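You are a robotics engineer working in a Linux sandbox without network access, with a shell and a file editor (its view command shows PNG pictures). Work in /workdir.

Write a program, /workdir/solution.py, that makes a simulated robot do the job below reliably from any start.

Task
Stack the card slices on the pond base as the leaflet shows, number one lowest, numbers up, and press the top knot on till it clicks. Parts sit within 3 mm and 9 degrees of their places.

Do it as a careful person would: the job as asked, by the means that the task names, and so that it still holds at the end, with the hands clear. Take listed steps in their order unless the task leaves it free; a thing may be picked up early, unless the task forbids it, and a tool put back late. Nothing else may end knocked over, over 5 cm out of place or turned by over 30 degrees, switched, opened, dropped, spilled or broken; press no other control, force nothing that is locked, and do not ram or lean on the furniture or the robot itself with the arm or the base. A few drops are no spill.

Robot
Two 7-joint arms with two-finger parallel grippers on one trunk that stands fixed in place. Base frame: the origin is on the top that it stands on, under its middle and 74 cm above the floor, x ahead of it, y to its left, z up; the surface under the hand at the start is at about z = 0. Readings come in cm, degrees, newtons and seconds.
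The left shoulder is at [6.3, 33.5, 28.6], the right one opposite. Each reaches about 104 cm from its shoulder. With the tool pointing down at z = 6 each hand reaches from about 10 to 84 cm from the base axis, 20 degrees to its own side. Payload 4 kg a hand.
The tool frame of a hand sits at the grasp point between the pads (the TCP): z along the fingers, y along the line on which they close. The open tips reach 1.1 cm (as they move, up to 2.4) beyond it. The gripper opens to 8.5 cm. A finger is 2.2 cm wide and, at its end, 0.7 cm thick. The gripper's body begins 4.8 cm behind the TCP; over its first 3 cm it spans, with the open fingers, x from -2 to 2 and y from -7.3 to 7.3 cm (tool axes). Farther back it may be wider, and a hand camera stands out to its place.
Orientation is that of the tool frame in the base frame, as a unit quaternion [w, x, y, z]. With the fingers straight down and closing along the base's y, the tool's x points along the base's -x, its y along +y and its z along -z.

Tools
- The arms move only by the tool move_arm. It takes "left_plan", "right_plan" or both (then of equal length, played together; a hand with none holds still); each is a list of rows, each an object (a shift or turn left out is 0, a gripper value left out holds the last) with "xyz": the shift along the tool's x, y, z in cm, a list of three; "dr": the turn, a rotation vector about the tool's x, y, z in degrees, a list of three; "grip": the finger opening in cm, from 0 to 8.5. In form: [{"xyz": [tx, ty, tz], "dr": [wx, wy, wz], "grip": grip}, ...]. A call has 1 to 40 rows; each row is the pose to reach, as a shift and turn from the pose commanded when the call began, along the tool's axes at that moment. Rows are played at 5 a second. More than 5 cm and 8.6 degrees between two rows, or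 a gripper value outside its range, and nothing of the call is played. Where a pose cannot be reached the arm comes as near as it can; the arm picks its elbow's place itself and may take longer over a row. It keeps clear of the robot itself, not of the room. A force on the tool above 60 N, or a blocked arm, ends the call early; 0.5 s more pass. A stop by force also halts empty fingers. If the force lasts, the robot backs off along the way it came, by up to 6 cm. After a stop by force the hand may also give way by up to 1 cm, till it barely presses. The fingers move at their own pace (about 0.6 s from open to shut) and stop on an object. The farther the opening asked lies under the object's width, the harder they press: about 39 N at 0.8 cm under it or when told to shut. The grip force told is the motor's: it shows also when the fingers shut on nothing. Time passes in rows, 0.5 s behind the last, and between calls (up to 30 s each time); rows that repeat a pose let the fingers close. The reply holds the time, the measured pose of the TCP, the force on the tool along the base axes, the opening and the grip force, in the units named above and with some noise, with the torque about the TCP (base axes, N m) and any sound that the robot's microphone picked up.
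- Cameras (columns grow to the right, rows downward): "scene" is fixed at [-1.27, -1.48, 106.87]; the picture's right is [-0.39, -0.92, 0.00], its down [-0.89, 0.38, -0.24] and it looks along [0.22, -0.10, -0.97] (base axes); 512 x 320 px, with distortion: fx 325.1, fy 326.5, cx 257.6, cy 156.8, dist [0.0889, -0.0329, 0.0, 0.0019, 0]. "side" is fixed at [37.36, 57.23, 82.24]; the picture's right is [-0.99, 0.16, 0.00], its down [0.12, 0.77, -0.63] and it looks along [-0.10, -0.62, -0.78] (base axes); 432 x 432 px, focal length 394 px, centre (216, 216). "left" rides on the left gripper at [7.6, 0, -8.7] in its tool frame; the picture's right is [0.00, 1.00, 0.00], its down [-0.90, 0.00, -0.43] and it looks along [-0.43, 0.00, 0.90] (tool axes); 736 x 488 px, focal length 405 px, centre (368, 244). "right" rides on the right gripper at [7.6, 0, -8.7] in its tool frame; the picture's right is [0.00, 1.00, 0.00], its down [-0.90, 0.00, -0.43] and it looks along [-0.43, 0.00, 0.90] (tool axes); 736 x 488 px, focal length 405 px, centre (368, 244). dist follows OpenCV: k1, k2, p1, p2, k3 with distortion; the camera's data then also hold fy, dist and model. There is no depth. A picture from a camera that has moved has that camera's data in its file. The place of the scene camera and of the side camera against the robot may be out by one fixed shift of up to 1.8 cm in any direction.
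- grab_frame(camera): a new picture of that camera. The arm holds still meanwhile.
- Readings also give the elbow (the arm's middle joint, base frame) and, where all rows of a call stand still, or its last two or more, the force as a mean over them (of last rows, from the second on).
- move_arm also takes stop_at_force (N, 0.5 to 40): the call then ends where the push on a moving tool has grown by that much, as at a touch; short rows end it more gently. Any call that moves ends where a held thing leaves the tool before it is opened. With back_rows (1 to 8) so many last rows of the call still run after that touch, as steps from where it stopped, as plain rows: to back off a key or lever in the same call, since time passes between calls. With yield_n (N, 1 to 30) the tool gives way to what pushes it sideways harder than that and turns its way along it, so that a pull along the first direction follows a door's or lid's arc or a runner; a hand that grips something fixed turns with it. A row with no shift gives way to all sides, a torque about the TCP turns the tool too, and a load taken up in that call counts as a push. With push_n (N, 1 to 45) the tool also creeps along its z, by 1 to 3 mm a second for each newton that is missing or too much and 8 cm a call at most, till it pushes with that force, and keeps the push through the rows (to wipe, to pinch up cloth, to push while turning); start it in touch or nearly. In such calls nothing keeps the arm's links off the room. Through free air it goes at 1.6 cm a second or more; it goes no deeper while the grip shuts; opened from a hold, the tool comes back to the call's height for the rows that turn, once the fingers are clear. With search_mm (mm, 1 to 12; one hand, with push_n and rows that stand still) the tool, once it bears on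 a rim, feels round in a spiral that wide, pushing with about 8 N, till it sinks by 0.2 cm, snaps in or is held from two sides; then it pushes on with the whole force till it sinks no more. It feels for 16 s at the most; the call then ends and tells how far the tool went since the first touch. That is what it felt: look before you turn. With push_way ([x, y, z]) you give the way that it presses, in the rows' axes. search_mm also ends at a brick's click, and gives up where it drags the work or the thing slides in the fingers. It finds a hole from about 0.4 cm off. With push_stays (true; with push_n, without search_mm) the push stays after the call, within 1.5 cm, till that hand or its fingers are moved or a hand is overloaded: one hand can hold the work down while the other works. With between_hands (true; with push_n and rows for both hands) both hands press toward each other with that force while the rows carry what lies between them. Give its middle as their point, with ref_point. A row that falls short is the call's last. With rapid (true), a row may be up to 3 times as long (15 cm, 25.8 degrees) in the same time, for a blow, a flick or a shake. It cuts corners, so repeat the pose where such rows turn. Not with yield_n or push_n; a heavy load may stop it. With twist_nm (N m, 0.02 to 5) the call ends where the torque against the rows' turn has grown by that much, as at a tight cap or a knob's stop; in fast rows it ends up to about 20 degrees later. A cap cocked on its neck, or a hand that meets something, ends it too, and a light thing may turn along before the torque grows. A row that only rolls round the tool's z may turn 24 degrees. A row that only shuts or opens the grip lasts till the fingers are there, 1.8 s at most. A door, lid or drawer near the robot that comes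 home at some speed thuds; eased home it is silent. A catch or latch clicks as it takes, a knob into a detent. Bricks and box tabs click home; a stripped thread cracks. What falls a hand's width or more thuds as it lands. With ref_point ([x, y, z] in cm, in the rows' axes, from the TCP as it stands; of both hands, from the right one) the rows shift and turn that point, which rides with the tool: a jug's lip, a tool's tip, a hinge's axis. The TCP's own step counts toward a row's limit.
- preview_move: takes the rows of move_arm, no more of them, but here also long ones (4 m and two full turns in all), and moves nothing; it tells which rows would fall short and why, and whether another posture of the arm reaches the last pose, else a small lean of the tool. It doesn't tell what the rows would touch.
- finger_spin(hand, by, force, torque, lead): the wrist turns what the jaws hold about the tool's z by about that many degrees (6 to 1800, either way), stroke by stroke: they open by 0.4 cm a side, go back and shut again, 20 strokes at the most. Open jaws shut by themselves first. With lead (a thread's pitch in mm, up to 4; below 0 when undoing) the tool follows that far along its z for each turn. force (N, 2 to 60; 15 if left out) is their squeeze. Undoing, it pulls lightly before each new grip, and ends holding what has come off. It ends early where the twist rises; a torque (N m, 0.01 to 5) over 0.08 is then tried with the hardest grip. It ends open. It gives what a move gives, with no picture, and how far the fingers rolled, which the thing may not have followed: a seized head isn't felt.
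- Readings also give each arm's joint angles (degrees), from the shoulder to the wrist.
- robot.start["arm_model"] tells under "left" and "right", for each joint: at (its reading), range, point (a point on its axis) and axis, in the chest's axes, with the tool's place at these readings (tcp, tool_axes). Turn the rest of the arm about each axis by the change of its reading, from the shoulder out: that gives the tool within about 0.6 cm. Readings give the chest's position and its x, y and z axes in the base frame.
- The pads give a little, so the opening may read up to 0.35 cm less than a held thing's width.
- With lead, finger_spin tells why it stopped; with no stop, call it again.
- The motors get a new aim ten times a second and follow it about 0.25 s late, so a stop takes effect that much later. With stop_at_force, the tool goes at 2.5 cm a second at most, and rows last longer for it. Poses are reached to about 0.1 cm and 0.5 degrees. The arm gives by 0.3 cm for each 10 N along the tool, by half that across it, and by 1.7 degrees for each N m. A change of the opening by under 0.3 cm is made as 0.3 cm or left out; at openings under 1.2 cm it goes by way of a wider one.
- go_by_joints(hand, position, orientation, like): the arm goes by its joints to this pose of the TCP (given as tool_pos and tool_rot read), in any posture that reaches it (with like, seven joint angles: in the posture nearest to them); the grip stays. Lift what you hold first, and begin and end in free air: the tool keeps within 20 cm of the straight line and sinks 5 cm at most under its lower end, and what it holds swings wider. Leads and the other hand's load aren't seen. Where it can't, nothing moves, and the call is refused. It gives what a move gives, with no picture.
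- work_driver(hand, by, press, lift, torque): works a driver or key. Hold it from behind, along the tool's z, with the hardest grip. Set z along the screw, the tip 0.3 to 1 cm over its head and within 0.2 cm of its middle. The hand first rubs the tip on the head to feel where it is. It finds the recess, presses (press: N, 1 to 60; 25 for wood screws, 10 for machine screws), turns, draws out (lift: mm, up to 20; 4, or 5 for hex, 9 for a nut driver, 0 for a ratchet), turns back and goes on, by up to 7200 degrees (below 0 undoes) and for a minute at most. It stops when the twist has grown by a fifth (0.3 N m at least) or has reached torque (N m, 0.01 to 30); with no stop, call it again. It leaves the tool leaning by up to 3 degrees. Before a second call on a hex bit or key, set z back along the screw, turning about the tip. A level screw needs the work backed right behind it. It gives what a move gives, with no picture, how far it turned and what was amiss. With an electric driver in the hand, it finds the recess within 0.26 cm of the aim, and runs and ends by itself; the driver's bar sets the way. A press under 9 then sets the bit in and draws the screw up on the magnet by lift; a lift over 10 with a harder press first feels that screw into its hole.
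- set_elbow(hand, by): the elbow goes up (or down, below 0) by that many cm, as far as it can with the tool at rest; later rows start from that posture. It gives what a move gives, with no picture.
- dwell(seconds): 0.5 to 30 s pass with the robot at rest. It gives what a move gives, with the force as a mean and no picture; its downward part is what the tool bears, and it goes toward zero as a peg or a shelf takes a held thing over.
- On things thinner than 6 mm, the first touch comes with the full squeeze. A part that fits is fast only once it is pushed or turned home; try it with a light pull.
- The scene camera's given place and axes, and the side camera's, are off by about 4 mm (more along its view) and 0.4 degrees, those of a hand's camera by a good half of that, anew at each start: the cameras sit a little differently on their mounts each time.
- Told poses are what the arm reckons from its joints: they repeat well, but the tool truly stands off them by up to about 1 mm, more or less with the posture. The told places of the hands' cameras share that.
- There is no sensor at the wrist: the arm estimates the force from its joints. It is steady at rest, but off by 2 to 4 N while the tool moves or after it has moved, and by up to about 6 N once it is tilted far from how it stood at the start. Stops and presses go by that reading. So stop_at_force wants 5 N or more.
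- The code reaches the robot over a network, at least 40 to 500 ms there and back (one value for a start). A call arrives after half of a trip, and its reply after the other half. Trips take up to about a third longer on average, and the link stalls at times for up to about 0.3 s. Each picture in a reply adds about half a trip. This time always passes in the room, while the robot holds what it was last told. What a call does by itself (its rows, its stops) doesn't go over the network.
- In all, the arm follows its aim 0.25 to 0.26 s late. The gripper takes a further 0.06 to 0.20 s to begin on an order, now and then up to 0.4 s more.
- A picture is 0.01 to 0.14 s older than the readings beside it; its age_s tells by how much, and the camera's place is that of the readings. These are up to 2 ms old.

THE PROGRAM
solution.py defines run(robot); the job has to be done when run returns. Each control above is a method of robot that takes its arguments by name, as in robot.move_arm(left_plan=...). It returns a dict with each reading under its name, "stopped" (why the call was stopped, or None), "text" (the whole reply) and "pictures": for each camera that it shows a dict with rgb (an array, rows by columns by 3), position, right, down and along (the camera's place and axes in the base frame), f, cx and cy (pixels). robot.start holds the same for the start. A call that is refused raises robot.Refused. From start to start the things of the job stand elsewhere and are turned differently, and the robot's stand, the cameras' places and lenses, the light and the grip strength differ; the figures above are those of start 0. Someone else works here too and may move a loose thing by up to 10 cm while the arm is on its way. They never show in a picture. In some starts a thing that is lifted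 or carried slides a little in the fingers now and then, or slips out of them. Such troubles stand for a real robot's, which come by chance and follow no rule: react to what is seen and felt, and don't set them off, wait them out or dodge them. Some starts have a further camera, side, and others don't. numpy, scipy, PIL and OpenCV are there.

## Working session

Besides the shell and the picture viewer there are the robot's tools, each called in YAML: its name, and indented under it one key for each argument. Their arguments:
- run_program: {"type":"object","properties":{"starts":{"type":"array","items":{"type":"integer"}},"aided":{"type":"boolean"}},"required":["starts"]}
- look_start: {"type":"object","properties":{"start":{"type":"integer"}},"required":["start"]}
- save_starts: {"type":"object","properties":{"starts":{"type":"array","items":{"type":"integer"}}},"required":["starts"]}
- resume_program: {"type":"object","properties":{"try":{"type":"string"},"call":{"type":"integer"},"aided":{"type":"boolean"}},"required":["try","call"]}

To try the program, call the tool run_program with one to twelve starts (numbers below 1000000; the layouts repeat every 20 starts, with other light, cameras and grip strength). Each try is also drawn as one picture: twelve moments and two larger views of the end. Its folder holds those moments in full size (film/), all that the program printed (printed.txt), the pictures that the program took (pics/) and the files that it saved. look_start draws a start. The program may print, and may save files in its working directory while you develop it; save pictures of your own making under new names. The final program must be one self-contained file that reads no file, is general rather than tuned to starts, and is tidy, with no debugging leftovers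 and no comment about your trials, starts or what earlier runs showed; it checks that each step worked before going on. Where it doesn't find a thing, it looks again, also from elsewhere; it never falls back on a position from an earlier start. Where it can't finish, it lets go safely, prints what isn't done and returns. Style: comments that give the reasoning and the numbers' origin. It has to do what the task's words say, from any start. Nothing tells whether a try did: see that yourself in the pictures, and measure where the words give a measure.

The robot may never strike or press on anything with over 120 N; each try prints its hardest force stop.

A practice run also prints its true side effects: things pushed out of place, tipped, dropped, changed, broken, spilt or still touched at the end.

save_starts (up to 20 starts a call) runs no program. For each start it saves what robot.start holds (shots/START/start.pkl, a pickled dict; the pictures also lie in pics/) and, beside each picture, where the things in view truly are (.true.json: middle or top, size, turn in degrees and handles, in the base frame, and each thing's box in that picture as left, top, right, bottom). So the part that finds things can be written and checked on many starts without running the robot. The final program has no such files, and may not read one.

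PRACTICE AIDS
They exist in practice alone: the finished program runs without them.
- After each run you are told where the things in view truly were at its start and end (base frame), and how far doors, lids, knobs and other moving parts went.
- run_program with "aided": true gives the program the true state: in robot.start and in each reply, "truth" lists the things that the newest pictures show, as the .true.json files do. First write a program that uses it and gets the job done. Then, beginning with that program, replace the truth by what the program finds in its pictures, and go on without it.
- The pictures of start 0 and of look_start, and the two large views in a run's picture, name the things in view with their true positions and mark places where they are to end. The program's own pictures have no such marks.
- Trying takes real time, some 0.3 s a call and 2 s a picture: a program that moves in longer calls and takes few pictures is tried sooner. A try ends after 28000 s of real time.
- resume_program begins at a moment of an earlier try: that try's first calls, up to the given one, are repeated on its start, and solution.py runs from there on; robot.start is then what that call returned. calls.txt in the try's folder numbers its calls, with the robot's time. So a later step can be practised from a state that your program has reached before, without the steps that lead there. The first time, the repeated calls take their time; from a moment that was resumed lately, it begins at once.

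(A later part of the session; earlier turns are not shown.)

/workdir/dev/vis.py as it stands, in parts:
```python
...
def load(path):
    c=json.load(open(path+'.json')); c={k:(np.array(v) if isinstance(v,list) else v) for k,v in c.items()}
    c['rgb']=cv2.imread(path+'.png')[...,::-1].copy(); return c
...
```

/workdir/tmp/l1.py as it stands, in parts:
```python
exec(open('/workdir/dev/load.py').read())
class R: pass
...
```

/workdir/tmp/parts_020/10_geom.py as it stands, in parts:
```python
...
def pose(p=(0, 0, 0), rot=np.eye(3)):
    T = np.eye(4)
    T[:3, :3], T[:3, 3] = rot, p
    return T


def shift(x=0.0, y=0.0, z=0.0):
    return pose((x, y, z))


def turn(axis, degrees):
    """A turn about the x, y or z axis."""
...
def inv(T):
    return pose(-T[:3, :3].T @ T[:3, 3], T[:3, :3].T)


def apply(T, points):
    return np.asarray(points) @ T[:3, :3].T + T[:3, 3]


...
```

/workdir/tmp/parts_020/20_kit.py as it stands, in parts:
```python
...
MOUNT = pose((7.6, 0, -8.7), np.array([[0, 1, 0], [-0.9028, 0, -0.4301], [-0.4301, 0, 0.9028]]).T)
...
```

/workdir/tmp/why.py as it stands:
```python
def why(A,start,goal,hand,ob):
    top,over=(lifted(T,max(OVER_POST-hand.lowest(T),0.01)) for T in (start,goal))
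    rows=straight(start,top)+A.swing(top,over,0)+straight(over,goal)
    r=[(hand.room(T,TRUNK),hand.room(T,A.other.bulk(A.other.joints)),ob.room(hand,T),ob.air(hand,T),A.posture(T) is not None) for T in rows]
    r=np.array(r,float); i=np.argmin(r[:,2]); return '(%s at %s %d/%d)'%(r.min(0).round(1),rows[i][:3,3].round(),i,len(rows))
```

run_program:
  starts: [65,68,69,71,74,76,77,78,79,84,90,95]
  aided: false

```text
start 65: the program ran to its end; ended at 620 s after 367 calls; force stops 0; side effects: none; picture: runs/020_start65/film.png
truly, at the start (base frame, cm): body slice middle [17.4, 30.0, 1.4], turned -90.0 degrees; body slice middle [36.9, -2.5, 1.4], turned -90.0 degrees; body slice middle [17.4, -2.5, 1.4], turned -90.0 degrees; body slice middle [42.5, 14.5, 1.4], turned -91.0 degrees; body slice middle [27.4, -2.5, 1.4], turned -90.0 degrees; body slice middle [27.4, 30.0, 1.4], turned -90.0 degrees; neck slice middle [34.5, -17.8, 1.4], turned 87.0 degrees; head slice middle [19.1, 52.7, 0.5], turned 117.0 degrees; beak slice middle [39.2, 49.3, 0.9], turned -155.0 degrees; eye slice middle [5.1, -16.2, 0.5], turned 38.0 degrees; head slice middle [35.3, 39.3, 1.4], turned 15.0 degrees; head slice middle [26.7, -24.0, 0.5], turned -86.0 degrees; top knot middle [45.2, -3.3, 0.9], turned -35.0 degrees; duck model leaflet middle [56.9, 14.0, 13.3], turned -90.0 degrees; duck model board middle [27.4, 14.0, 0.5], turned -90.0 degrees; pond base middle [22.9, 14.0, 8.6], turned -90.0 degrees
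truly, at the end (base frame, cm): body slice middle [22.9, 14.5, 3.6], turned -90.0 degrees; body slice middle [22.9, 14.4, 4.6], turned -90.0 degrees; body slice middle [22.9, 14.2, 5.6], turned -90.0 degrees; body slice middle [23.0, 13.7, 6.6], turned -90.0 degrees; body slice middle [23.0, 13.3, 7.6], turned -89.0 degrees; body slice middle [23.0, 12.8, 8.6], turned -89.0 degrees; neck slice middle [23.0, 16.8, 9.6], turned -90.0 degrees; head slice middle [23.0, 16.9, 10.6], turned -90.0 degrees; beak slice middle [22.9, 17.6, 11.5], turned -90.0 degrees; eye slice middle [23.0, 16.8, 12.5], turned -90.0 degrees; head slice middle [22.9, 16.8, 13.5], turned -90.0 degrees; head slice middle [22.9, 16.9, 14.5], turned -90.0 degrees; top knot middle [22.9, 16.8, 16.4], turned -132.0 degrees; duck model leaflet middle [56.9, 14.0, 13.3], turned -90.0 degrees
slice 10: the left hand has no free way; trying again
Done: all twelve slices are stacked and the top knot has clicked.

start 68: the program ran to its end; ended at 577 s after 358 calls; force stops 0; side effects: none; picture: runs/020_start68/film.png
truly, at the start (base frame, cm): body slice middle [27.4, 10.0, 1.4], turned -90.0 degrees; body slice middle [46.9, -22.5, 1.4], turned -90.0 degrees; body slice middle [27.4, -22.5, 1.4], turned -90.0 degrees; body slice middle [47.4, 10.7, 1.4], turned -37.0 degrees; body slice middle [37.4, -22.5, 1.4], turned -90.0 degrees; body slice middle [37.4, 10.0, 1.4], turned -90.0 degrees; neck slice middle [50.7, -35.5, 1.4], turned -38.0 degrees; head slice middle [24.0, 32.1, 0.5], turned -96.0 degrees; beak slice middle [51.1, 24.9, 1.4], turned 85.0 degrees; eye slice middle [19.9, -34.7, 1.0], turned -30.0 degrees; head slice middle [37.4, 22.0, 1.4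], turned -90.0 degrees; head slice middle [40.9, -32.8, 1.4], turned -89.0 degrees; top knot middle [50.8, -5.1, 1.8], turned 152.0 degrees; duck model board middle [37.4, -6.0, 0.5], turned -90.0 degrees; pond base middle [32.9, -6.0, 8.6], turned -90.0 degrees; duck model leaflet middle [66.8, -11.1, 13.3], turned -90.0 degrees
truly, at the end (base frame, cm): body slice middle [33.0, -5.5, 3.6], turned -90.0 degrees; body slice middle [33.0, -5.6, 4.6], turned -90.0 degrees; body slice middle [33.0, -5.8, 5.6], turned -90.0 degrees; body slice middle [33.0, -6.3, 6.6], turned -90.0 degrees; body slice middle [33.0, -6.8, 7.6], turned -90.0 degrees; body slice middle [33.0, -7.2, 8.6], turned -90.0 degrees; neck slice middle [33.0, -3.2, 9.6], turned -90.0 degrees; head slice middle [33.0, -3.2, 10.6], turned -90.0 degrees; beak slice middle [32.9, -2.3, 11.5], turned -87.0 degrees; eye slice middle [33.0, -3.2, 12.5], turned -91.0 degrees; head slice middle [33.0, -3.2, 13.5], turned -91.0 degrees; head slice middle [33.0, -3.2, 14.5], turned -91.0 degrees; top knot middle [33.0, -3.2, 16.4], turned 87.0 degrees
slice 11: it caught on the post; trying again
Done: all twelve slices are stacked and the top knot has clicked.

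start 69: the program ran to its end; ended at 579 s after 351 calls; force stops 0; side effects: none; picture: runs/020_start69/film.png
truly, at the start (base frame, cm): body slice middle [17.4, 30.0, 1.4], turned -90.0 degrees; body slice middle [36.9, -2.5, 1.4], turned -90.0 degrees; body slice middle [17.4, -2.5, 1.4], turned -90.0 degrees; body slice middle [37.8, 21.6, 1.4], turned -179.0 degrees; body slice middle [27.4, -2.5, 1.4], turned -90.0 degrees; body slice middle [27.4, 30.0, 1.4], turned -90.0 degrees; neck slice middle [44.3, -17.8, 1.0], turned 119.0 degrees; head slice middle [17.4, 42.0, 1.4], turned -90.0 degrees; beak slice middle [44.3, 43.1, 1.1], turned -26.0 degrees; eye slice middle [19.1, -12.0, 1.4], turned 92.0 degrees; head slice middle [35.8, 42.3, 1.4], turned -19.0 degrees; head slice middle [43.3, -9.4, 1.2], turned 98.0 degrees; top knot middle [44.6, 11.1, 0.9], turned -107.0 degrees; duck model leaflet middle [56.9, 14.0, 13.3], turned -90.0 degrees; duck model board middle [27.4, 14.0, 0.5], turned -90.0 degrees; pond base middle [22.9, 14.0, 8.6], turned -90.0 degrees
truly, at the end (base frame, cm): body slice middle [22.9, 14.5, 3.6], turned -90.0 degrees; body slice middle [22.9, 14.4, 4.6], turned -90.0 degrees; body slice middle [22.9, 14.2, 5.6], turned -90.0 degrees; body slice middle [22.8, 13.7, 6.6], turned -90.0 degrees; body slice middle [22.9, 13.3, 7.6], turned -90.0 degrees; body slice middle [22.9, 12.8, 8.6], turned -90.0 degrees; neck slice middle [22.9, 16.9, 9.6], turned -90.0 degrees; head slice middle [22.9, 16.9, 10.6], turned -90.0 degrees; beak slice middle [22.9, 17.7, 11.5], turned -90.0 degrees; eye slice middle [22.9, 16.9, 12.5], turned -89.0 degrees; head slice middle [22.9, 16.9, 13.5], turned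 -89.0 degrees; head slice middle [22.9, 16.9, 14.5], turned -89.0 degrees; top knot middle [22.9, 16.8, 16.4], turned 41.0 degrees; duck model leaflet middle [56.9, 14.0, 13.3], turned -90.0 degrees
slice 12: it slipped out of the fingers; trying again
Done: all twelve slices are stacked and the top knot has clicked.

start 71: the program ran to its end; ended at 571 s after 426 calls; force stops 0; side effects: none; picture: runs/020_start71/film.png
truly, at the start (base frame, cm): body slice middle [22.4, 30.0, 1.4], turned -90.0 degrees; body slice middle [41.9, -2.5, 1.4], turned -90.0 degrees; body slice middle [22.4, -2.5, 1.4], turned -90.0 degrees; body slice middle [41.9, 30.0, 1.4], turned -90.0 degrees; body slice middle [32.4, -2.5, 1.4], turned -90.0 degrees; body slice middle [32.4, 30.0, 1.4], turned -90.0 degrees; neck slice middle [36.8, -24.7, 0.5], turned -78.0 degrees; head slice middle [22.4, 42.0, 1.4], turned -90.0 degrees; beak slice middle [41.9, 41.5, 1.4], turned -90.0 degrees; eye slice middle [10.2, -7.9, 0.5], turned 100.0 degrees; head slice middle [46.2, 51.6, 0.5], turned 72.0 degrees; head slice middle [48.8, -16.6, 1.1], turned -159.0 degrees; top knot middle [42.9, 19.8, 1.8], turned 94.0 degrees; duck model leaflet middle [60.7, 11.8, 13.3], turned -93.0 degrees; pond base middle [27.9, 14.0, 8.6], turned -90.0 degrees; duck model board middle [32.4, 14.0, 0.5], turned -90.0 degrees
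truly, at the end (base frame, cm): body slice middle [27.9, 14.6, 3.6], turned -90.0 degrees; body slice middle [28.0, 14.4, 4.6], turned -90.0 degrees; body slice middle [27.9, 14.3, 5.6], turned -90.0 degrees; body slice middle [28.0, 13.8, 6.6], turned -90.0 degrees; body slice middle [28.0, 13.3, 7.6], turned -90.0 degrees; body slice middle [28.0, 12.9, 8.6], turned -90.0 degrees; neck slice middle [27.9, 16.9, 9.6], turned -90.0 degrees; head slice middle [28.0, 16.9, 10.6], turned -90.0 degrees; beak slice middle [27.9, 17.7, 11.5], turned -91.0 degrees; eye slice middle [27.9, 16.9, 12.5], turned -90.0 degrees; head slice middle [27.9, 16.9, 13.5], turned -90.0 degrees; head slice middle [27.9, 16.9, 14.5], turned -90.0 degrees; top knot middle [27.9, 16.9, 16.4], turned 151.0 degrees
slice 1: it caught on the post; trying again
slice 5: it caught on the post; trying again
slice 5: it is not made out between the fingers; trying again
slice 6: it caught on the post; trying again
slice 8: it slipped out of the fingers; trying again
Done: all twelve slices are stacked and the top knot has clicked.

start 74: the program ran to its end; ended at 482 s after 362 calls; force stops 0; side effects: none; picture: runs/020_start74/film.png
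truly, at the start (base frame, cm): body slice middle [27.4, 20.0, 1.4], turned -90.0 degrees; body slice middle [46.9, -12.5, 1.4], turned -90.0 degrees; body slice middle [27.4, -12.5, 1.4], turned -90.0 degrees; body slice middle [50.5, 14.2, 1.4], turned 107.0 degrees; body slice middle [37.4, -12.5, 1.4], turned -90.0 degrees; body slice middle [37.4, 20.0, 1.4], turned -90.0 degrees; neck slice middle [44.0, -27.5, 1.4], turned -135.0 degrees; head slice middle [27.4, 32.0, 1.4], turned -90.0 degrees; beak slice middle [53.1, 34.9, 1.4], turned -156.0 degrees; eye slice middle [29.6, -22.9, 1.4], turned -96.0 degrees; head slice middle [37.4, 32.0, 1.4], turned -90.0 degrees; head slice middle [36.6, -27.8, 1.4], turned -150.0 degrees; top knot middle [52.4, -12.2, 1.8], turned 80.0 degrees; pond base middle [32.9, 4.0, 8.6], turned -90.0 degrees; duck model leaflet middle [66.9, 4.0, 13.3], turned -90.0 degrees; duck model board middle [37.4, 4.0, 0.5], turned -90.0 degrees
truly, at the end (base frame, cm): body slice middle [33.0, 4.5, 3.6], turned -90.0 degrees; body slice middle [33.0, 4.5, 4.6], turned -90.0 degrees; body slice middle [32.9, 4.2, 5.6], turned -90.0 degrees; body slice middle [33.0, 3.8, 6.6], turned -90.0 degrees; body slice middle [33.0, 3.3, 7.6], turned -90.0 degrees; body slice middle [33.0, 2.8, 8.6], turned -90.0 degrees; neck slice middle [32.9, 6.9, 9.6], turned -90.0 degrees; head slice middle [33.0, 6.8, 10.6], turned -90.0 degrees; beak slice middle [32.9, 7.7, 11.5], turned -90.0 degrees; eye slice middle [32.9, 6.8, 12.5], turned -89.0 degrees; head slice middle [32.9, 6.9, 13.5], turned -90.0 degrees; head slice middle [32.9, 6.8, 14.5], turned -90.0 degrees; top knot middle [32.9, 6.8, 16.4], turned 64.0 degrees
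Done: all twelve slices are stacked and the top knot has clicked.

start 76: the program ran to its end; ended at 562 s after 354 calls; force stops 0; side effects: none; picture: runs/020_start76/film.png
truly, at the start (base frame, cm): body slice middle [22.4, 25.0, 1.4], turned -90.0 degrees; body slice middle [41.9, -7.5, 1.4], turned -90.0 degrees; body slice middle [22.4, -7.5, 1.4], turned -90.0 degrees; body slice middle [41.9, 25.0, 1.4], turned -90.0 degrees; body slice middle [32.4, -7.5, 1.4], turned -90.0 degrees; body slice middle [32.4, 25.0, 1.4], turned -90.0 degrees; neck slice middle [35.4, -19.6, 1.4], turned -54.0 degrees; head slice middle [22.4, 37.0, 1.4], turned -90.0 degrees; beak slice middle [49.8, 37.5, 1.0], turned 89.0 degrees; eye slice middle [24.8, -20.9, 1.4], turned 28.0 degrees; head slice middle [41.3, 44.0, 1.0], turned 22.0 degrees; head slice middle [34.5, -27.9, 0.5], turned 10.0 degrees; top knot middle [50.5, 1.9, 0.9], turned -41.0 degrees; duck model leaflet middle [61.7, 9.9, 13.3], turned -91.0 degrees; pond base middle [27.9, 9.0, 8.6], turned -90.0 degrees; duck model board middle [32.4, 9.0, 0.5], turned -90.0 degrees
truly, at the end (base frame, cm): body slice middle [28.0, 9.5, 3.6], turned -90.0 degrees; body slice middle [28.0, 9.4, 4.6], turned -90.0 degrees; body slice middle [28.0, 9.2, 5.6], turned -89.0 degrees; body slice middle [28.0, 8.7, 6.6], turned -89.0 degrees; body slice middle [28.0, 8.2, 7.6], turned -89.0 degrees; body slice middle [28.0, 7.8, 8.6], turned -89.0 degrees; neck slice middle [27.9, 11.8, 9.6], turned -90.0 degrees; head slice middle [28.0, 11.8, 10.6], turned -90.0 degrees; beak slice middle [28.0, 12.6, 11.5], turned -90.0 degrees; eye slice middle [28.0, 11.8, 12.5], turned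 -90.0 degrees; head slice middle [28.0, 11.8, 13.5], turned -90.0 degrees; head slice middle [28.0, 11.8, 14.5], turned -90.0 degrees; top knot middle [27.9, 11.8, 16.4], turned -83.0 degrees
Done: all twelve slices are stacked and the top knot has clicked.

start 77: the program ran to its end; ended at 632 s after 423 calls; force stops 0; side effects: none; picture: runs/020_start77/film.png
truly, at the start (base frame, cm): body slice middle [17.4, 25.0, 1.4], turned -90.0 degrees; body slice middle [36.9, -7.5, 1.4], turned -90.0 degrees; body slice middle [17.4, -7.5, 1.4], turned -90.0 degrees; body slice middle [39.2, 22.3, 1.4], turned 17.0 degrees; body slice middle [27.4, -7.5, 1.4], turned -90.0 degrees; body slice middle [27.4, 25.0, 1.4], turned -90.0 degrees; neck slice middle [41.2, -19.8, 1.4], turned 8.0 degrees; head slice middle [15.0, 46.5, 0.5], turned -64.0 degrees; beak slice middle [41.5, 34.6, 1.4], turned -93.0 degrees; eye slice middle [19.5, -22.8, 1.4], turned -66.0 degrees; head slice middle [33.8, 47.9, 0.5], turned 103.0 degrees; head slice middle [28.9, -18.6, 1.4], turned -36.0 degrees; top knot middle [46.2, -4.2, 0.9], turned 25.0 degrees; duck model leaflet middle [56.9, 9.0, 13.3], turned -90.0 degrees; duck model board middle [27.4, 9.0, 0.5], turned -90.0 degrees; pond base middle [22.9, 9.0, 8.6], turned -90.0 degrees
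truly, at the end (base frame, cm): body slice middle [23.0, 9.6, 3.6], turned -90.0 degrees; body slice middle [23.0, 9.5, 4.6], turned -90.0 degrees; body slice middle [22.9, 9.3, 5.6], turned -90.0 degrees; body slice middle [23.0, 8.8, 6.6], turned -90.0 degrees; body slice middle [23.0, 8.3, 7.6], turned -90.0 degrees; body slice middle [22.9, 7.9, 8.6], turned -90.0 degrees; neck slice middle [23.0, 11.9, 9.6], turned -89.0 degrees; head slice middle [23.0, 11.9, 10.6], turned -91.0 degrees; beak slice middle [23.0, 12.7, 11.5], turned -94.0 degrees; eye slice middle [23.0, 11.8, 12.5], turned -90.0 degrees; head slice middle [23.0, 11.9, 13.5], turned -90.0 degrees; head slice middle [23.0, 11.9, 14.5], turned -89.0 degrees; top knot middle [22.9, 11.9, 16.4], turned -128.0 degrees
slice 3: the left hand has no free way; trying again
slice 3: the left hand has no free way; trying again
slice 3: the left hand has no free way; trying again
slice 3: the left hand has no free way; trying again
slice 3: the left hand has no free way; trying again
slice 6: it caught on the post; trying again
slice 11: it slipped out of the fingers; trying again
Done: all twelve slices are stacked and the top knot has clicked.

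start 78: the program ran to its end; ended at 592 s after 377 calls; force stops 0; side effects: none; picture: runs/020_start78/film.png
truly, at the start (base frame, cm): body slice middle [22.4, 15.0, 1.4], turned -90.0 degrees; body slice middle [41.9, -17.5, 1.4], turned -90.0 degrees; body slice middle [22.4, -17.5, 1.4], turned -90.0 degrees; body slice middle [39.3, 10.6, 1.4], turned -87.0 degrees; body slice middle [32.4, -17.5, 1.4], turned -90.0 degrees; body slice middle [32.4, 15.0, 1.4], turned -90.0 degrees; neck slice middle [47.4, -39.8, 0.5], turned -23.0 degrees; head slice middle [22.4, 27.0, 1.4], turned -90.0 degrees; beak slice middle [49.0, 31.9, 1.1], turned 60.0 degrees; eye slice middle [27.4, -31.7, 1.4], turned -110.0 degrees; head slice middle [32.4, 27.0, 1.4], turned -90.0 degrees; head slice middle [32.0, -39.8, 0.5], turned 65.0 degrees; top knot middle [49.4, -23.4, 0.9], turned -80.0 degrees; duck model leaflet middle [61.9, -1.0, 13.3], turned -90.0 degrees; duck model board middle [32.4, -1.0, 0.5], turned -90.0 degrees; pond base middle [27.9, -1.0, 8.6], turned -90.0 degrees
truly, at the end (base frame, cm): body slice middle [28.0, -0.5, 3.6], turned -90.0 degrees; body slice middle [28.0, -0.6, 4.6], turned -90.0 degrees; body slice middle [28.0, -0.8, 5.6], turned -90.0 degrees; body slice middle [28.0, -1.3, 6.6], turned -90.0 degrees; body slice middle [28.0, -1.8, 7.6], turned -90.0 degrees; body slice middle [28.0, -2.2, 8.6], turned -90.0 degrees; neck slice middle [28.0, 1.8, 9.6], turned -90.0 degrees; head slice middle [27.9, 1.8, 10.6], turned -90.0 degrees; beak slice middle [27.9, 2.7, 11.5], turned -88.0 degrees; eye slice middle [28.0, 1.8, 12.5], turned -90.0 degrees; head slice middle [28.0, 1.8, 13.5], turned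 -90.0 degrees; head slice middle [28.0, 1.8, 14.5], turned -90.0 degrees; top knot middle [28.0, 1.8, 16.4], turned -49.0 degrees
Done: all twelve slices are stacked and the top knot has clicked.

start 79: the program ran to its end; ended at 604 s after 360 calls; force stops 0; side effects: none; picture: runs/020_start79/film.png
truly, at the start (base frame, cm): body slice middle [27.4, 15.0, 1.4], turned -90.0 degrees; body slice middle [46.9, -17.5, 1.4], turned -90.0 degrees; body slice middle [27.4, -17.5, 1.4], turned -90.0 degrees; body slice middle [46.9, 15.0, 1.4], turned -90.0 degrees; body slice middle [37.4, -17.5, 1.4], turned -90.0 degrees; body slice middle [37.4, 15.0, 1.4], turned -90.0 degrees; neck slice middle [40.3, -33.6, 1.4], turned 93.0 degrees; head slice middle [27.2, 36.4, 0.5], turned -84.0 degrees; beak slice middle [49.3, 29.7, 1.4], turned 135.0 degrees; eye slice middle [15.1, -28.2, 0.5], turned -164.0 degrees; head slice middle [37.4, 27.0, 1.4], turned -90.0 degrees; head slice middle [48.3, -34.3, 1.3], turned -16.0 degrees; top knot middle [47.4, 5.6, 1.8], turned 126.0 degrees; pond base middle [32.9, -1.0, 8.6], turned -90.0 degrees; duck model board middle [37.4, -1.0, 0.5], turned -90.0 degrees; duck model leaflet middle [66.6, -1.7, 13.3], turned -89.0 degrees
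truly, at the end (base frame, cm): body slice middle [33.0, -0.4, 3.6], turned -90.0 degrees; body slice middle [33.0, -0.5, 4.6], turned -90.0 degrees; body slice middle [32.9, -0.8, 5.6], turned -90.0 degrees; body slice middle [32.9, -1.2, 6.6], turned -90.0 degrees; body slice middle [33.0, -1.7, 7.6], turned -90.0 degrees; body slice middle [33.0, -2.2, 8.6], turned -90.0 degrees; neck slice middle [33.0, 1.8, 9.6], turned -90.0 degrees; head slice middle [33.0, 1.8, 10.6], turned -90.0 degrees; beak slice middle [33.0, 2.7, 11.5], turned -90.0 degrees; eye slice middle [33.0, 1.9, 12.5], turned -90.0 degrees; head slice middle [33.0, 1.9, 13.5], turned -90.0 degrees; head slice middle [33.0, 1.9, 14.5], turned -90.0 degrees; top knot middle [32.9, 1.8, 16.4], turned 51.0 degrees
slice 12: it caught on the post; trying again
Done: all twelve slices are stacked and the top knot has clicked.

start 84: the program ran to its end; ended at 684 s after 356 calls; force stops 0; side effects: none; picture: runs/020_start84/film.png
truly, at the start (base frame, cm): body slice middle [27.4, 10.0, 1.4], turned -90.0 degrees; body slice middle [46.9, -22.5, 1.4], turned -90.0 degrees; body slice middle [27.4, -22.5, 1.4], turned -90.0 degrees; body slice middle [46.6, 13.5, 1.4], turned 95.0 degrees; body slice middle [37.4, -22.5, 1.4], turned -90.0 degrees; body slice middle [37.4, 10.0, 1.4], turned -90.0 degrees; neck slice middle [45.8, -37.5, 1.4], turned 29.0 degrees; head slice middle [20.4, 33.0, 0.5], turned -79.0 degrees; beak slice middle [51.1, 24.7, 1.4], turned -36.0 degrees; eye slice middle [28.6, -36.0, 1.4], turned 88.0 degrees; head slice middle [43.0, 27.7, 1.2], turned -112.0 degrees; head slice middle [48.1, -43.4, 0.5], turned 60.0 degrees; top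 knot middle [54.9, 9.8, 0.9], turned 33.0 degrees; duck model leaflet middle [66.9, -6.0, 13.3], turned -90.0 degrees; duck model board middle [37.4, -6.0, 0.5], turned -90.0 degrees; pond base middle [32.9, -6.0, 8.6], turned -90.0 degrees
truly, at the end (base frame, cm): body slice middle [32.9, -5.5, 3.6], turned -90.0 degrees; body slice middle [33.0, -5.6, 4.6], turned -90.0 degrees; body slice middle [32.9, -5.8, 5.6], turned -90.0 degrees; body slice middle [32.9, -6.3, 6.6], turned -90.0 degrees; body slice middle [32.9, -6.7, 7.6], turned -90.0 degrees; body slice middle [32.9, -7.3, 8.6], turned -90.0 degrees; neck slice middle [32.9, -3.2, 9.6], turned -90.0 degrees; head slice middle [32.9, -3.2, 10.6], turned -91.0 degrees; beak slice middle [32.9, -2.3, 11.5], turned -90.0 degrees; eye slice middle [33.0, -3.2, 12.5], turned -90.0 degrees; head slice middle [33.0, -3.2, 13.5], turned -90.0 degrees; head slice middle [32.9, -3.2, 14.5], turned -89.0 degrees; top knot middle [32.9, -3.2, 16.4], turned -102.0 degrees
Done: all twelve slices are stacked and the top knot has clicked.

start 90: the program ran to its end; ended at 511 s after 349 calls; force stops 0; side effects: none; picture: runs/020_start90/film.png
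truly, at the start (base frame, cm): body slice middle [22.4, 15.0, 1.4], turned -90.0 degrees; body slice middle [48.2, -17.6, 1.3], turned 89.0 degrees; body slice middle [22.4, -17.5, 1.4], turned -90.0 degrees; body slice middle [43.4, 14.9, 1.4], turned 78.0 degrees; body slice middle [32.4, -17.5, 1.4], turned -90.0 degrees; body slice middle [32.4, 15.0, 1.4], turned -90.0 degrees; neck slice middle [39.4, -40.2, 0.5], turned 140.0 degrees; head slice middle [22.4, 27.0, 1.4], turned -90.0 degrees; beak slice middle [45.0, 32.2, 1.4], turned 166.0 degrees; eye slice middle [25.2, -29.1, 1.4], turned -69.0 degrees; head slice middle [33.3, 37.6, 0.5], turned -68.0 degrees; head slice middle [48.3, -39.0, 0.5], turned -82.0 degrees; top knot middle [47.6, -0.3, 1.8], turned 92.0 degrees; duck model leaflet middle [61.9, -1.0, 13.3], turned -90.0 degrees; duck model board middle [32.4, -1.0, 0.5], turned -90.0 degrees; pond base middle [27.9, -1.0, 8.6], turned -90.0 degrees
truly, at the end (base frame, cm): body slice middle [28.0, -0.5, 3.6], turned -90.0 degrees; body slice middle [28.0, -0.7, 4.6], turned -90.0 degrees; body slice middle [28.0, -0.9, 5.6], turned -90.0 degrees; body slice middle [28.0, -1.3, 6.6], turned -90.0 degrees; body slice middle [27.9, -1.8, 7.6], turned -90.0 degrees; body slice middle [28.0, -2.3, 8.6], turned -90.0 degrees; neck slice middle [28.0, 1.8, 9.6], turned -90.0 degrees; head slice middle [28.0, 1.7, 10.6], turned -90.0 degrees; beak slice middle [27.9, 2.6, 11.5], turned -91.0 degrees; eye slice middle [27.9, 1.8, 12.5], turned -90.0 degrees; head slice middle [28.0, 1.8, 13.5], turned -90.0 degrees; head slice middle [28.0, 1.8, 14.5], turned -90.0 degrees; top knot middle [27.9, 1.8, 16.4], turned 49.0 degrees
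slice 2: it slipped out of the fingers; trying again
Done: all twelve slices are stacked and the top knot has clicked.

start 95: the program ran to its end; ended at 539 s after 353 calls; force stops 0; side effects: none; picture: runs/020_start95/film.png
truly, at the start (base frame, cm): body slice middle [22.4, 25.0, 1.4], turned -90.0 degrees; body slice middle [41.9, -7.5, 1.4], turned -90.0 degrees; body slice middle [22.4, -7.5, 1.4], turned -90.0 degrees; body slice middle [44.7, 18.1, 1.4], turned -64.0 degrees; body slice middle [32.4, -7.5, 1.4], turned -90.0 degrees; body slice middle [48.5, -5.1, 1.2], turned 83.0 degrees; neck slice middle [41.1, -27.8, 0.5], turned 8.0 degrees; head slice middle [22.4, 37.0, 1.4], turned -90.0 degrees; beak slice middle [44.5, 48.6, 0.5], turned -51.0 degrees; eye slice middle [17.4, -22.8, 1.4], turned -131.0 degrees; head slice middle [40.5, 32.4, 1.4], turned -33.0 degrees; head slice middle [45.5, -19.6, 1.4], turned -1.0 degrees; top knot middle [45.6, 7.0, 1.8], turned -121.0 degrees; duck model leaflet middle [61.9, 9.0, 13.3], turned -90.0 degrees; pond base middle [27.9, 9.0, 8.6], turned -90.0 degrees; duck model board middle [32.4, 9.0, 0.5], turned -90.0 degrees
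truly, at the end (base frame, cm): body slice middle [27.9, 9.4, 3.6], turned -90.0 degrees; body slice middle [28.0, 9.4, 4.6], turned -90.0 degrees; body slice middle [28.0, 9.2, 5.6], turned -90.0 degrees; body slice middle [28.0, 8.7, 6.6], turned -90.0 degrees; body slice middle [28.0, 8.2, 7.6], turned -90.0 degrees; body slice middle [28.0, 7.8, 8.6], turned -90.0 degrees; neck slice middle [28.0, 11.8, 9.6], turned -90.0 degrees; head slice middle [28.0, 11.8, 10.6], turned -90.0 degrees; beak slice middle [28.0, 12.6, 11.5], turned -90.0 degrees; eye slice middle [28.0, 11.8, 12.5], turned -91.0 degrees; head slice middle [28.0, 11.8, 13.5], turned -90.0 degrees; head slice middle [28.0, 11.8, 14.5], turned -91.0 degrees; top knot middle [27.9, 11.8, 16.4], turned 102.0 degrees
Done: all twelve slices are stacked and the top knot has clicked.
```

```bash
cd /workdir; ls runs/020_start77 runs/020_start77/pics | head -20; sed -n 60,125p runs/020_start77/calls.txt | cut -c1-170
```

```text
runs/020_start77:
calls.txt
film
film.png
pics
printed.txt
solution.py

runs/020_start77/pics:
000_left.json
000_left.png
000_right.json
000_right.png
000_scene.json
000_scene.png
000_side.json
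000_side.png
009_left.json
009_left.png
012_left.json
60 99.2 s grab_frame
61 104.7 s move_arm
62 104.9 s preview_move
63 105.2 s preview_move
64 108.3 s move_arm
65 108.5 s grab_frame
66 108.8 s preview_move
67 110.3 s move_arm
68 110.5 s grab_frame
69 111.7 s move_arm
70 112.7 s preview_move
71 112.9 s preview_move
72 113.8 s move_arm
73 114.0 s grab_frame
74 114.3 s preview_move
75 116.4 s move_arm
76 116.6 s grab_frame
77 118.5 s move_arm
78 119.6 s preview_move
79 119.8 s preview_move
80 120.7 s move_arm
81 120.9 s grab_frame
82 121.2 s preview_move
83 122.7 s move_arm
84 122.9 s grab_frame
85 124.1 s move_arm
86 125.2 s preview_move
87 125.4 s preview_move
88 126.3 s move_arm
89 126.5 s grab_frame
90 126.8 s preview_move
91 128.1 s move_arm
92 128.3 s grab_frame
93 129.5 s move_arm
94 130.4 s preview_move
95 130.6 s preview_move
96 131.5 s move_arm
97 131.7 s grab_frame
98 132.0 s preview_move
99 134.0 s move_arm
100 134.2 s grab_frame
101 135.4 s move_arm
102 143.3 s move_arm
103 143.6 s preview_move
104 148.5 s move_arm
105 151.4 s move_arm
106 154.3 s move_arm
107 155.6 s move_arm
108 157.1 s move_arm
109 157.3 s grab_frame
110 164.0 s move_arm
111 164.2 s preview_move
112 164.5 s preview_move
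113 169.9 s move_arm
114 171.0 s move_arm
115 171.2 s grab_frame
116 171.6 s preview_move
117 172.9 s move_arm
118 173.1 s grab_frame
119 177.3 s move_arm
120 177.5 s grab_frame
121 179.8 s move_arm
122 180.0 s grab_frame
123 184.1 s move_arm
124 184.3 s grab_frame
125 185.7 s move_arm
```

```bash
cd /workdir; ls runs/020_start77/pics/*.png | wc -l; ls runs/020_start77/pics/*.png | xargs -n1 basename | tr '\n' ' '; cat runs/020_start77/pics/012_left.json | head -40; cat > tmp/nums.py <<'EOF'
# montage of the pictures that look down on the stack from near: one per height step
import sys,glob,json,cv2,numpy as np
def strip(run,post):
    rows=[]
    for j in sorted(glob.glob('/workdir/runs/%s/pics/*_[lr]*t.json'%run)):
        d=json.load(open(j)); p=np.array(d['position']); R=np.c_[d['right'],d['down'],d['along']]
        rows.append((j,p,R,d))
    return rows
EOF
```

```text
138
000_left.png 000_right.png 000_scene.png 000_side.png 009_left.png 012_left.png 016_right.png 018_right.png 023_right.png 026_right.png 029_right.png 031_right.png 034_right.png 037_right.png 040_right.png 046_right.png 051_right.png 054_right.png 057_right.png 059_right.png 062_right.png 065_right.png 068_right.png 074_right.png 080_left.png 084_left.png 089_left.png 093_left.png 098_left.png 102_left.png 107_left.png 110_left.png 116_left.png 119_left.png 130_right.png 137_left.png 141_left.png 143_left.png 145_left.png 148_left.png 151_left.png 153_left.png 159_left.png 164_left.png 168_left.png 170_left.png 172_left.png 175_left.png 178_left.png 180_left.png 186_left.png 190_left.png 193_left.png 195_left.png 197_left.png 200_left.png 203_left.png 205_left.png 211_left.png 215_left.png 218_left.png 220_left.png 222_left.png 225_left.png 228_left.png 230_left.png 236_left.png 240_left.png 242_left.png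 247_left.png 253_right.png 256_right.png 258_right.png 260_right.png 263_right.png 266_right.png 268_right.png 273_right.png 279_left.png 282_left.png 284_left.png 286_left.png 288_left.png 292_left.png 294_left.png 299_left.png 303_left.png 306_left.png 309_left.png 311_left.png 313_left.png 316_left.png 318_left.png 323_left.png 328_left.png 331_left.png 333_left.png 335_left.png 337_left.png 340_left.png 342_left.png 348_left.png 353_left.png 356_left.png 359_left.png 362_left.png 364_left.png 367_left.png 371_left.png 375_left.png 378_left.png 381_left.png 383_left.png 385_left.png 388_left.png 390_left.png 395_left.png 401_right.png 404_right.png 406_right.png 408_right.png 410_right.png 413_right.png 415_right.png 421_right.png 426_left.png 428_left.png 431_left.png 434_left.png 441_left.png 445_left.png 448_left.png 450_left.png 453_left.png 455_left.png 458_left.png 460_left.png 466_left.png {"position": [32.98, 5.67, 43.63], "right": [-1.0, -0.0008, -0.0069], "down": [-0.0028, 0.953, 0.3031], "along": [0.0063, 0.3032, -0.9529], "f": 405.3, "cx": 368.0, "cy": 244.0, "age_s": 0.023}
```

```bash
cd /workdir; cat > tmp/nums.py <<'EOF'
# for each run, the picture taken after each slice was let go on the post, cropped to that slice
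exec(open('/workdir/dev/load.py').read())
POND_AT={0:(22.9,-6),1:(32.9,4),2:(27.9,4),3:(32.9,9),4:(32.9,-6),5:(22.9,14),6:(22.9,9),7:(27.9,14),8:(32.9,-6),9:(22.9,14),10:(27.9,-1),11:(27.9,14),12:(32.9,14),13:(22.9,9),14:(32.9,4),15:(27.9,9),16:(27.9,9),17:(22.9,9),18:(27.9,-1),19:(32.9,-1)}
rows=[]
for run in sys.argv[2:]:
    x,y=POND_AT[int(run.split('start')[1])%20]; base=shift(x,y+2.8,3.1)@turn('z',-90); pics=[]
    for j in sorted(glob.glob('/workdir/runs/%s/pics/*t.json'%run))[2:]:
        d=json.load(open(j)); cam=pose(d['position'],np.c_[d['right'],d['down'],d['along']]); pics.append((j,cam,(cam@inv(MOUNT))[:3,3],d))
    tiles={}
    for (j0,c0,t0,_),(j,cam,t,d) in zip(pics,pics[1:]):
        if np.linalg.norm((t-t0)[:2])<.5 and np.linalg.norm((t-base[:3,3])[:2])<4.5 and t0[2]>18:
            k=int(round(t[2]-(t0[2]-18.5)-6-3.1))+1
            if not 1<=k<=13: continue
            c=apply(base,(1.8 if k<7 else 0,0,k)); l=apply(inv(cam),c); p=d['f']*l[:2]/l[2]+[368,244]; r=int(d['f']/l[2]*(3.2 if k<7 else 2.6))
            im=cv2.getRectSubPix(cv2.imread(j[:-4]+'png'),(2*r,2*r),tuple(map(float,p))); tiles[k]=cv2.resize(im,(112,112),interpolation=cv2.INTER_AREA)
    lab=np.full((112,50,3),255,np.uint8); cv2.putText(lab,run.split('start')[1],(2,60),0,.6,(0,0,0),2)
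    rows.append(np.hstack([lab]+[tiles.get(k,np.zeros((112,112,3),np.uint8)) for k in range(1,14)]))
cv2.imwrite(sys.argv[1],np.vstack(rows))
EOF
python3 tmp/nums.py tmp/m.png $(ls runs | grep ^020_)
```

```text
(no output)
```

View /workdir/tmp/m.png

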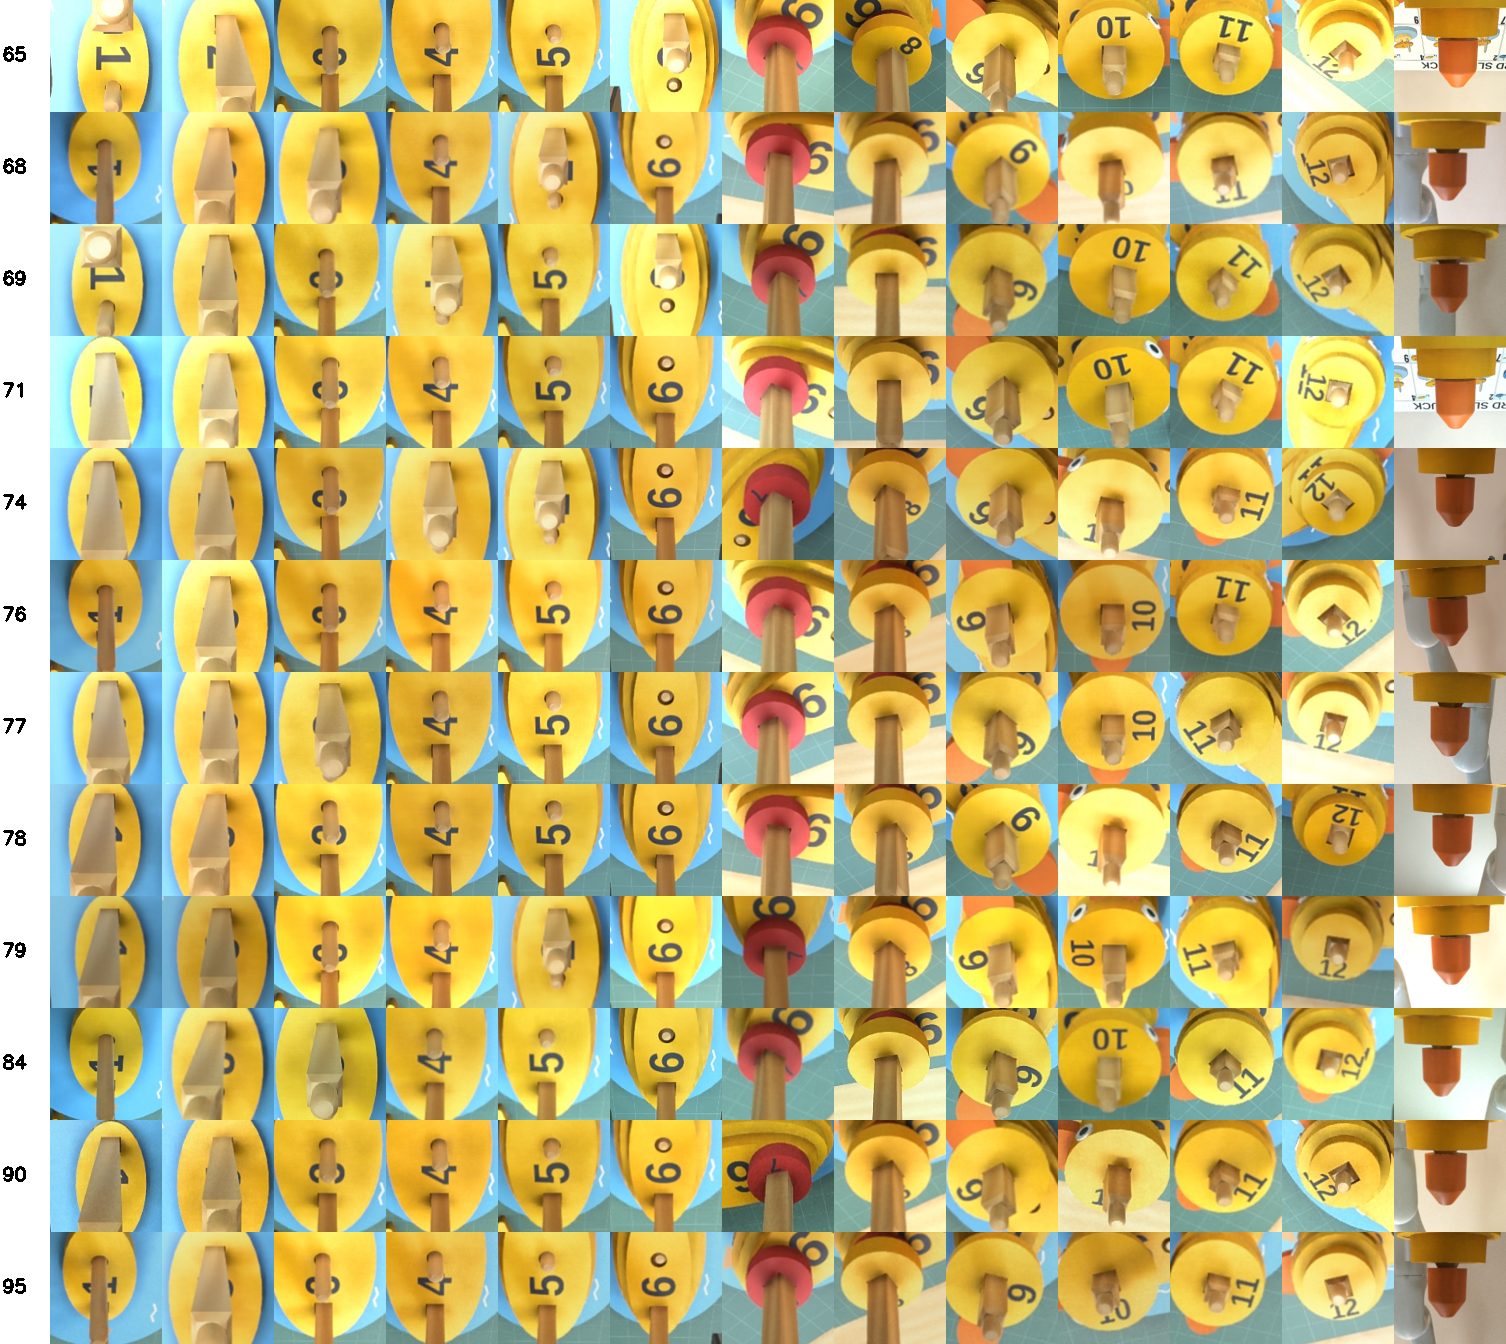

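```bash
cd /workdir; sed -e 's/c=apply(base,(1.8 if k<7 else 0,0,k)); l=apply(inv(cam),c)/c=apply(base,(1.8 if k<7 else 0,0,PEG_TOP+3.3)); j=j0; l=apply(inv(c0),c)/' tmp/nums.py > tmp/nums2.py; python3 tmp/nums2.py tmp/m.png $(ls runs | grep ^020_)
```

```text
(no output)
```

View /workdir/tmp/m.png

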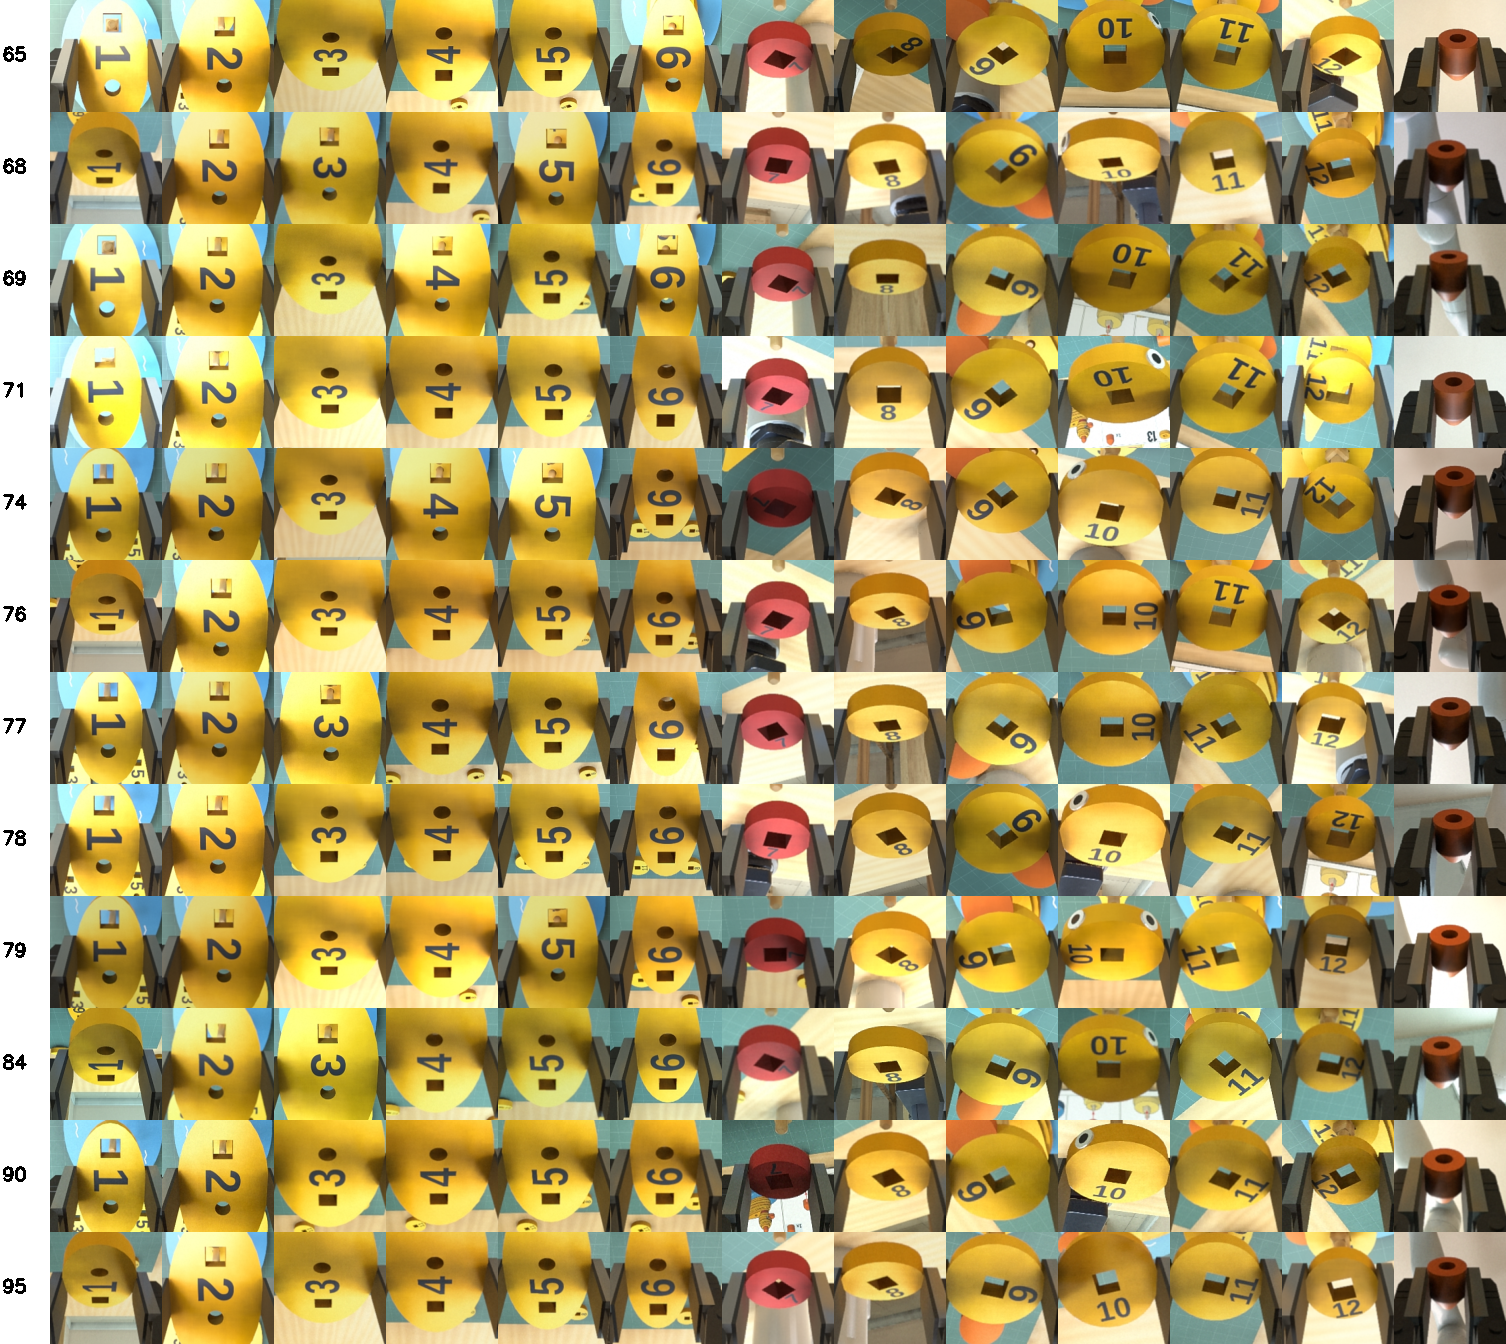

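```bash
cd /workdir
cat tmp/p.sh; cat tmp/plan1.py
```

```text
export OMP_NUM_THREADS=1; python3 tmp/plan1.py 0 > tmp/o0 & python3 tmp/plan1.py 1 > tmp/o1; wait; sort -n tmp/o0 tmp/o1 | python3 -c "
import sys,re
for l in sys.stdin:
    it=re.split(r' (?=\d+:)',l.strip()); print(it[0],' | '.join(x for x in it[1:] if re.search('NO|RELAY',x)))"
exec(open('/workdir/dev/load.py').read())
TT=pickle.load(open('tmp/T.pkl','rb'))
class R: pass
exec(open('tmp/why.py').read())
def tilt_pose(k,t,w,rng=None):
    # tilt direction unknown: choose the one that rests best
    best=None
    for way in range(0,360,5):
        if k==13:
            T=pose(t['centre'])@turn('z',t['yaw']+90)@turn('y',t['tilt'])@shift(z=-1.1); return T
        xs=np.concatenate(solids_of(k))[:,0]
        T=pose(t['centre'])@turn('z',way)@turn('y',t['tilt'])@turn('z',t['yaw']-way)@shift(-(xs.min()+xs.max())/2,0,-.5)
        P=apply(T,SKIN[k]); a=P[:,2]-w.ground(P); c=abs(a.min())+abs(P[:,2].min())*(t['tilt']>0)
        if best is None or c<best[0]: best=(c,T)
    return best[1]
for i in range(int(sys.argv[1]),20,2):
    r=R(); r.start=pickle.load(open('shots/%d/start.pkl'%i,'rb')); w=true_world(TT[i])
    L,Rr=Arm(r,'left',w),Arm(r,'right',w); L.other=Rr; Rr.other=L
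    for A in (L,Rr): A.at=A.park; A.joints=A.posture(A.park)
    w.parts={k:tilt_pose(k,TT[i][k],w) for k in range(1,14) if k in TT[i]}
    out=[]; t0=time.time()
    for k in range(1,14):
        if k in w.parts:
            T=w.parts[k]; w.note(k,T); p=next(plans(k,True,(L,Rr),w,[]),None); tag=''
            if p is None: p=next(plans(k,False,(L,Rr),w,[]),None); tag='RELAY'
            if p is None: out.append('%d:NONE%s'%(k,next(nudges(k,apply(T,SKIN[k]),(L,Rr),w,[]),None) is not None))
            else:
                pk=T@p.grasp.tool; pl=p.target@p.grasp.tool
                out.append('%d:%s%s%.0f/%.0f/%.0f'%(k,tag,p.arm.side[0].upper(),p.grasp.cost,180-tilt_of(pk),180-tilt_of(pl))+('n' if p.opening-p.grasp.width<1 else ''))
            del w.parts[k]
        w.stack=k
    print(i,' '.join(out),'%.0fs'%(time.time()-t0),flush=True)
```

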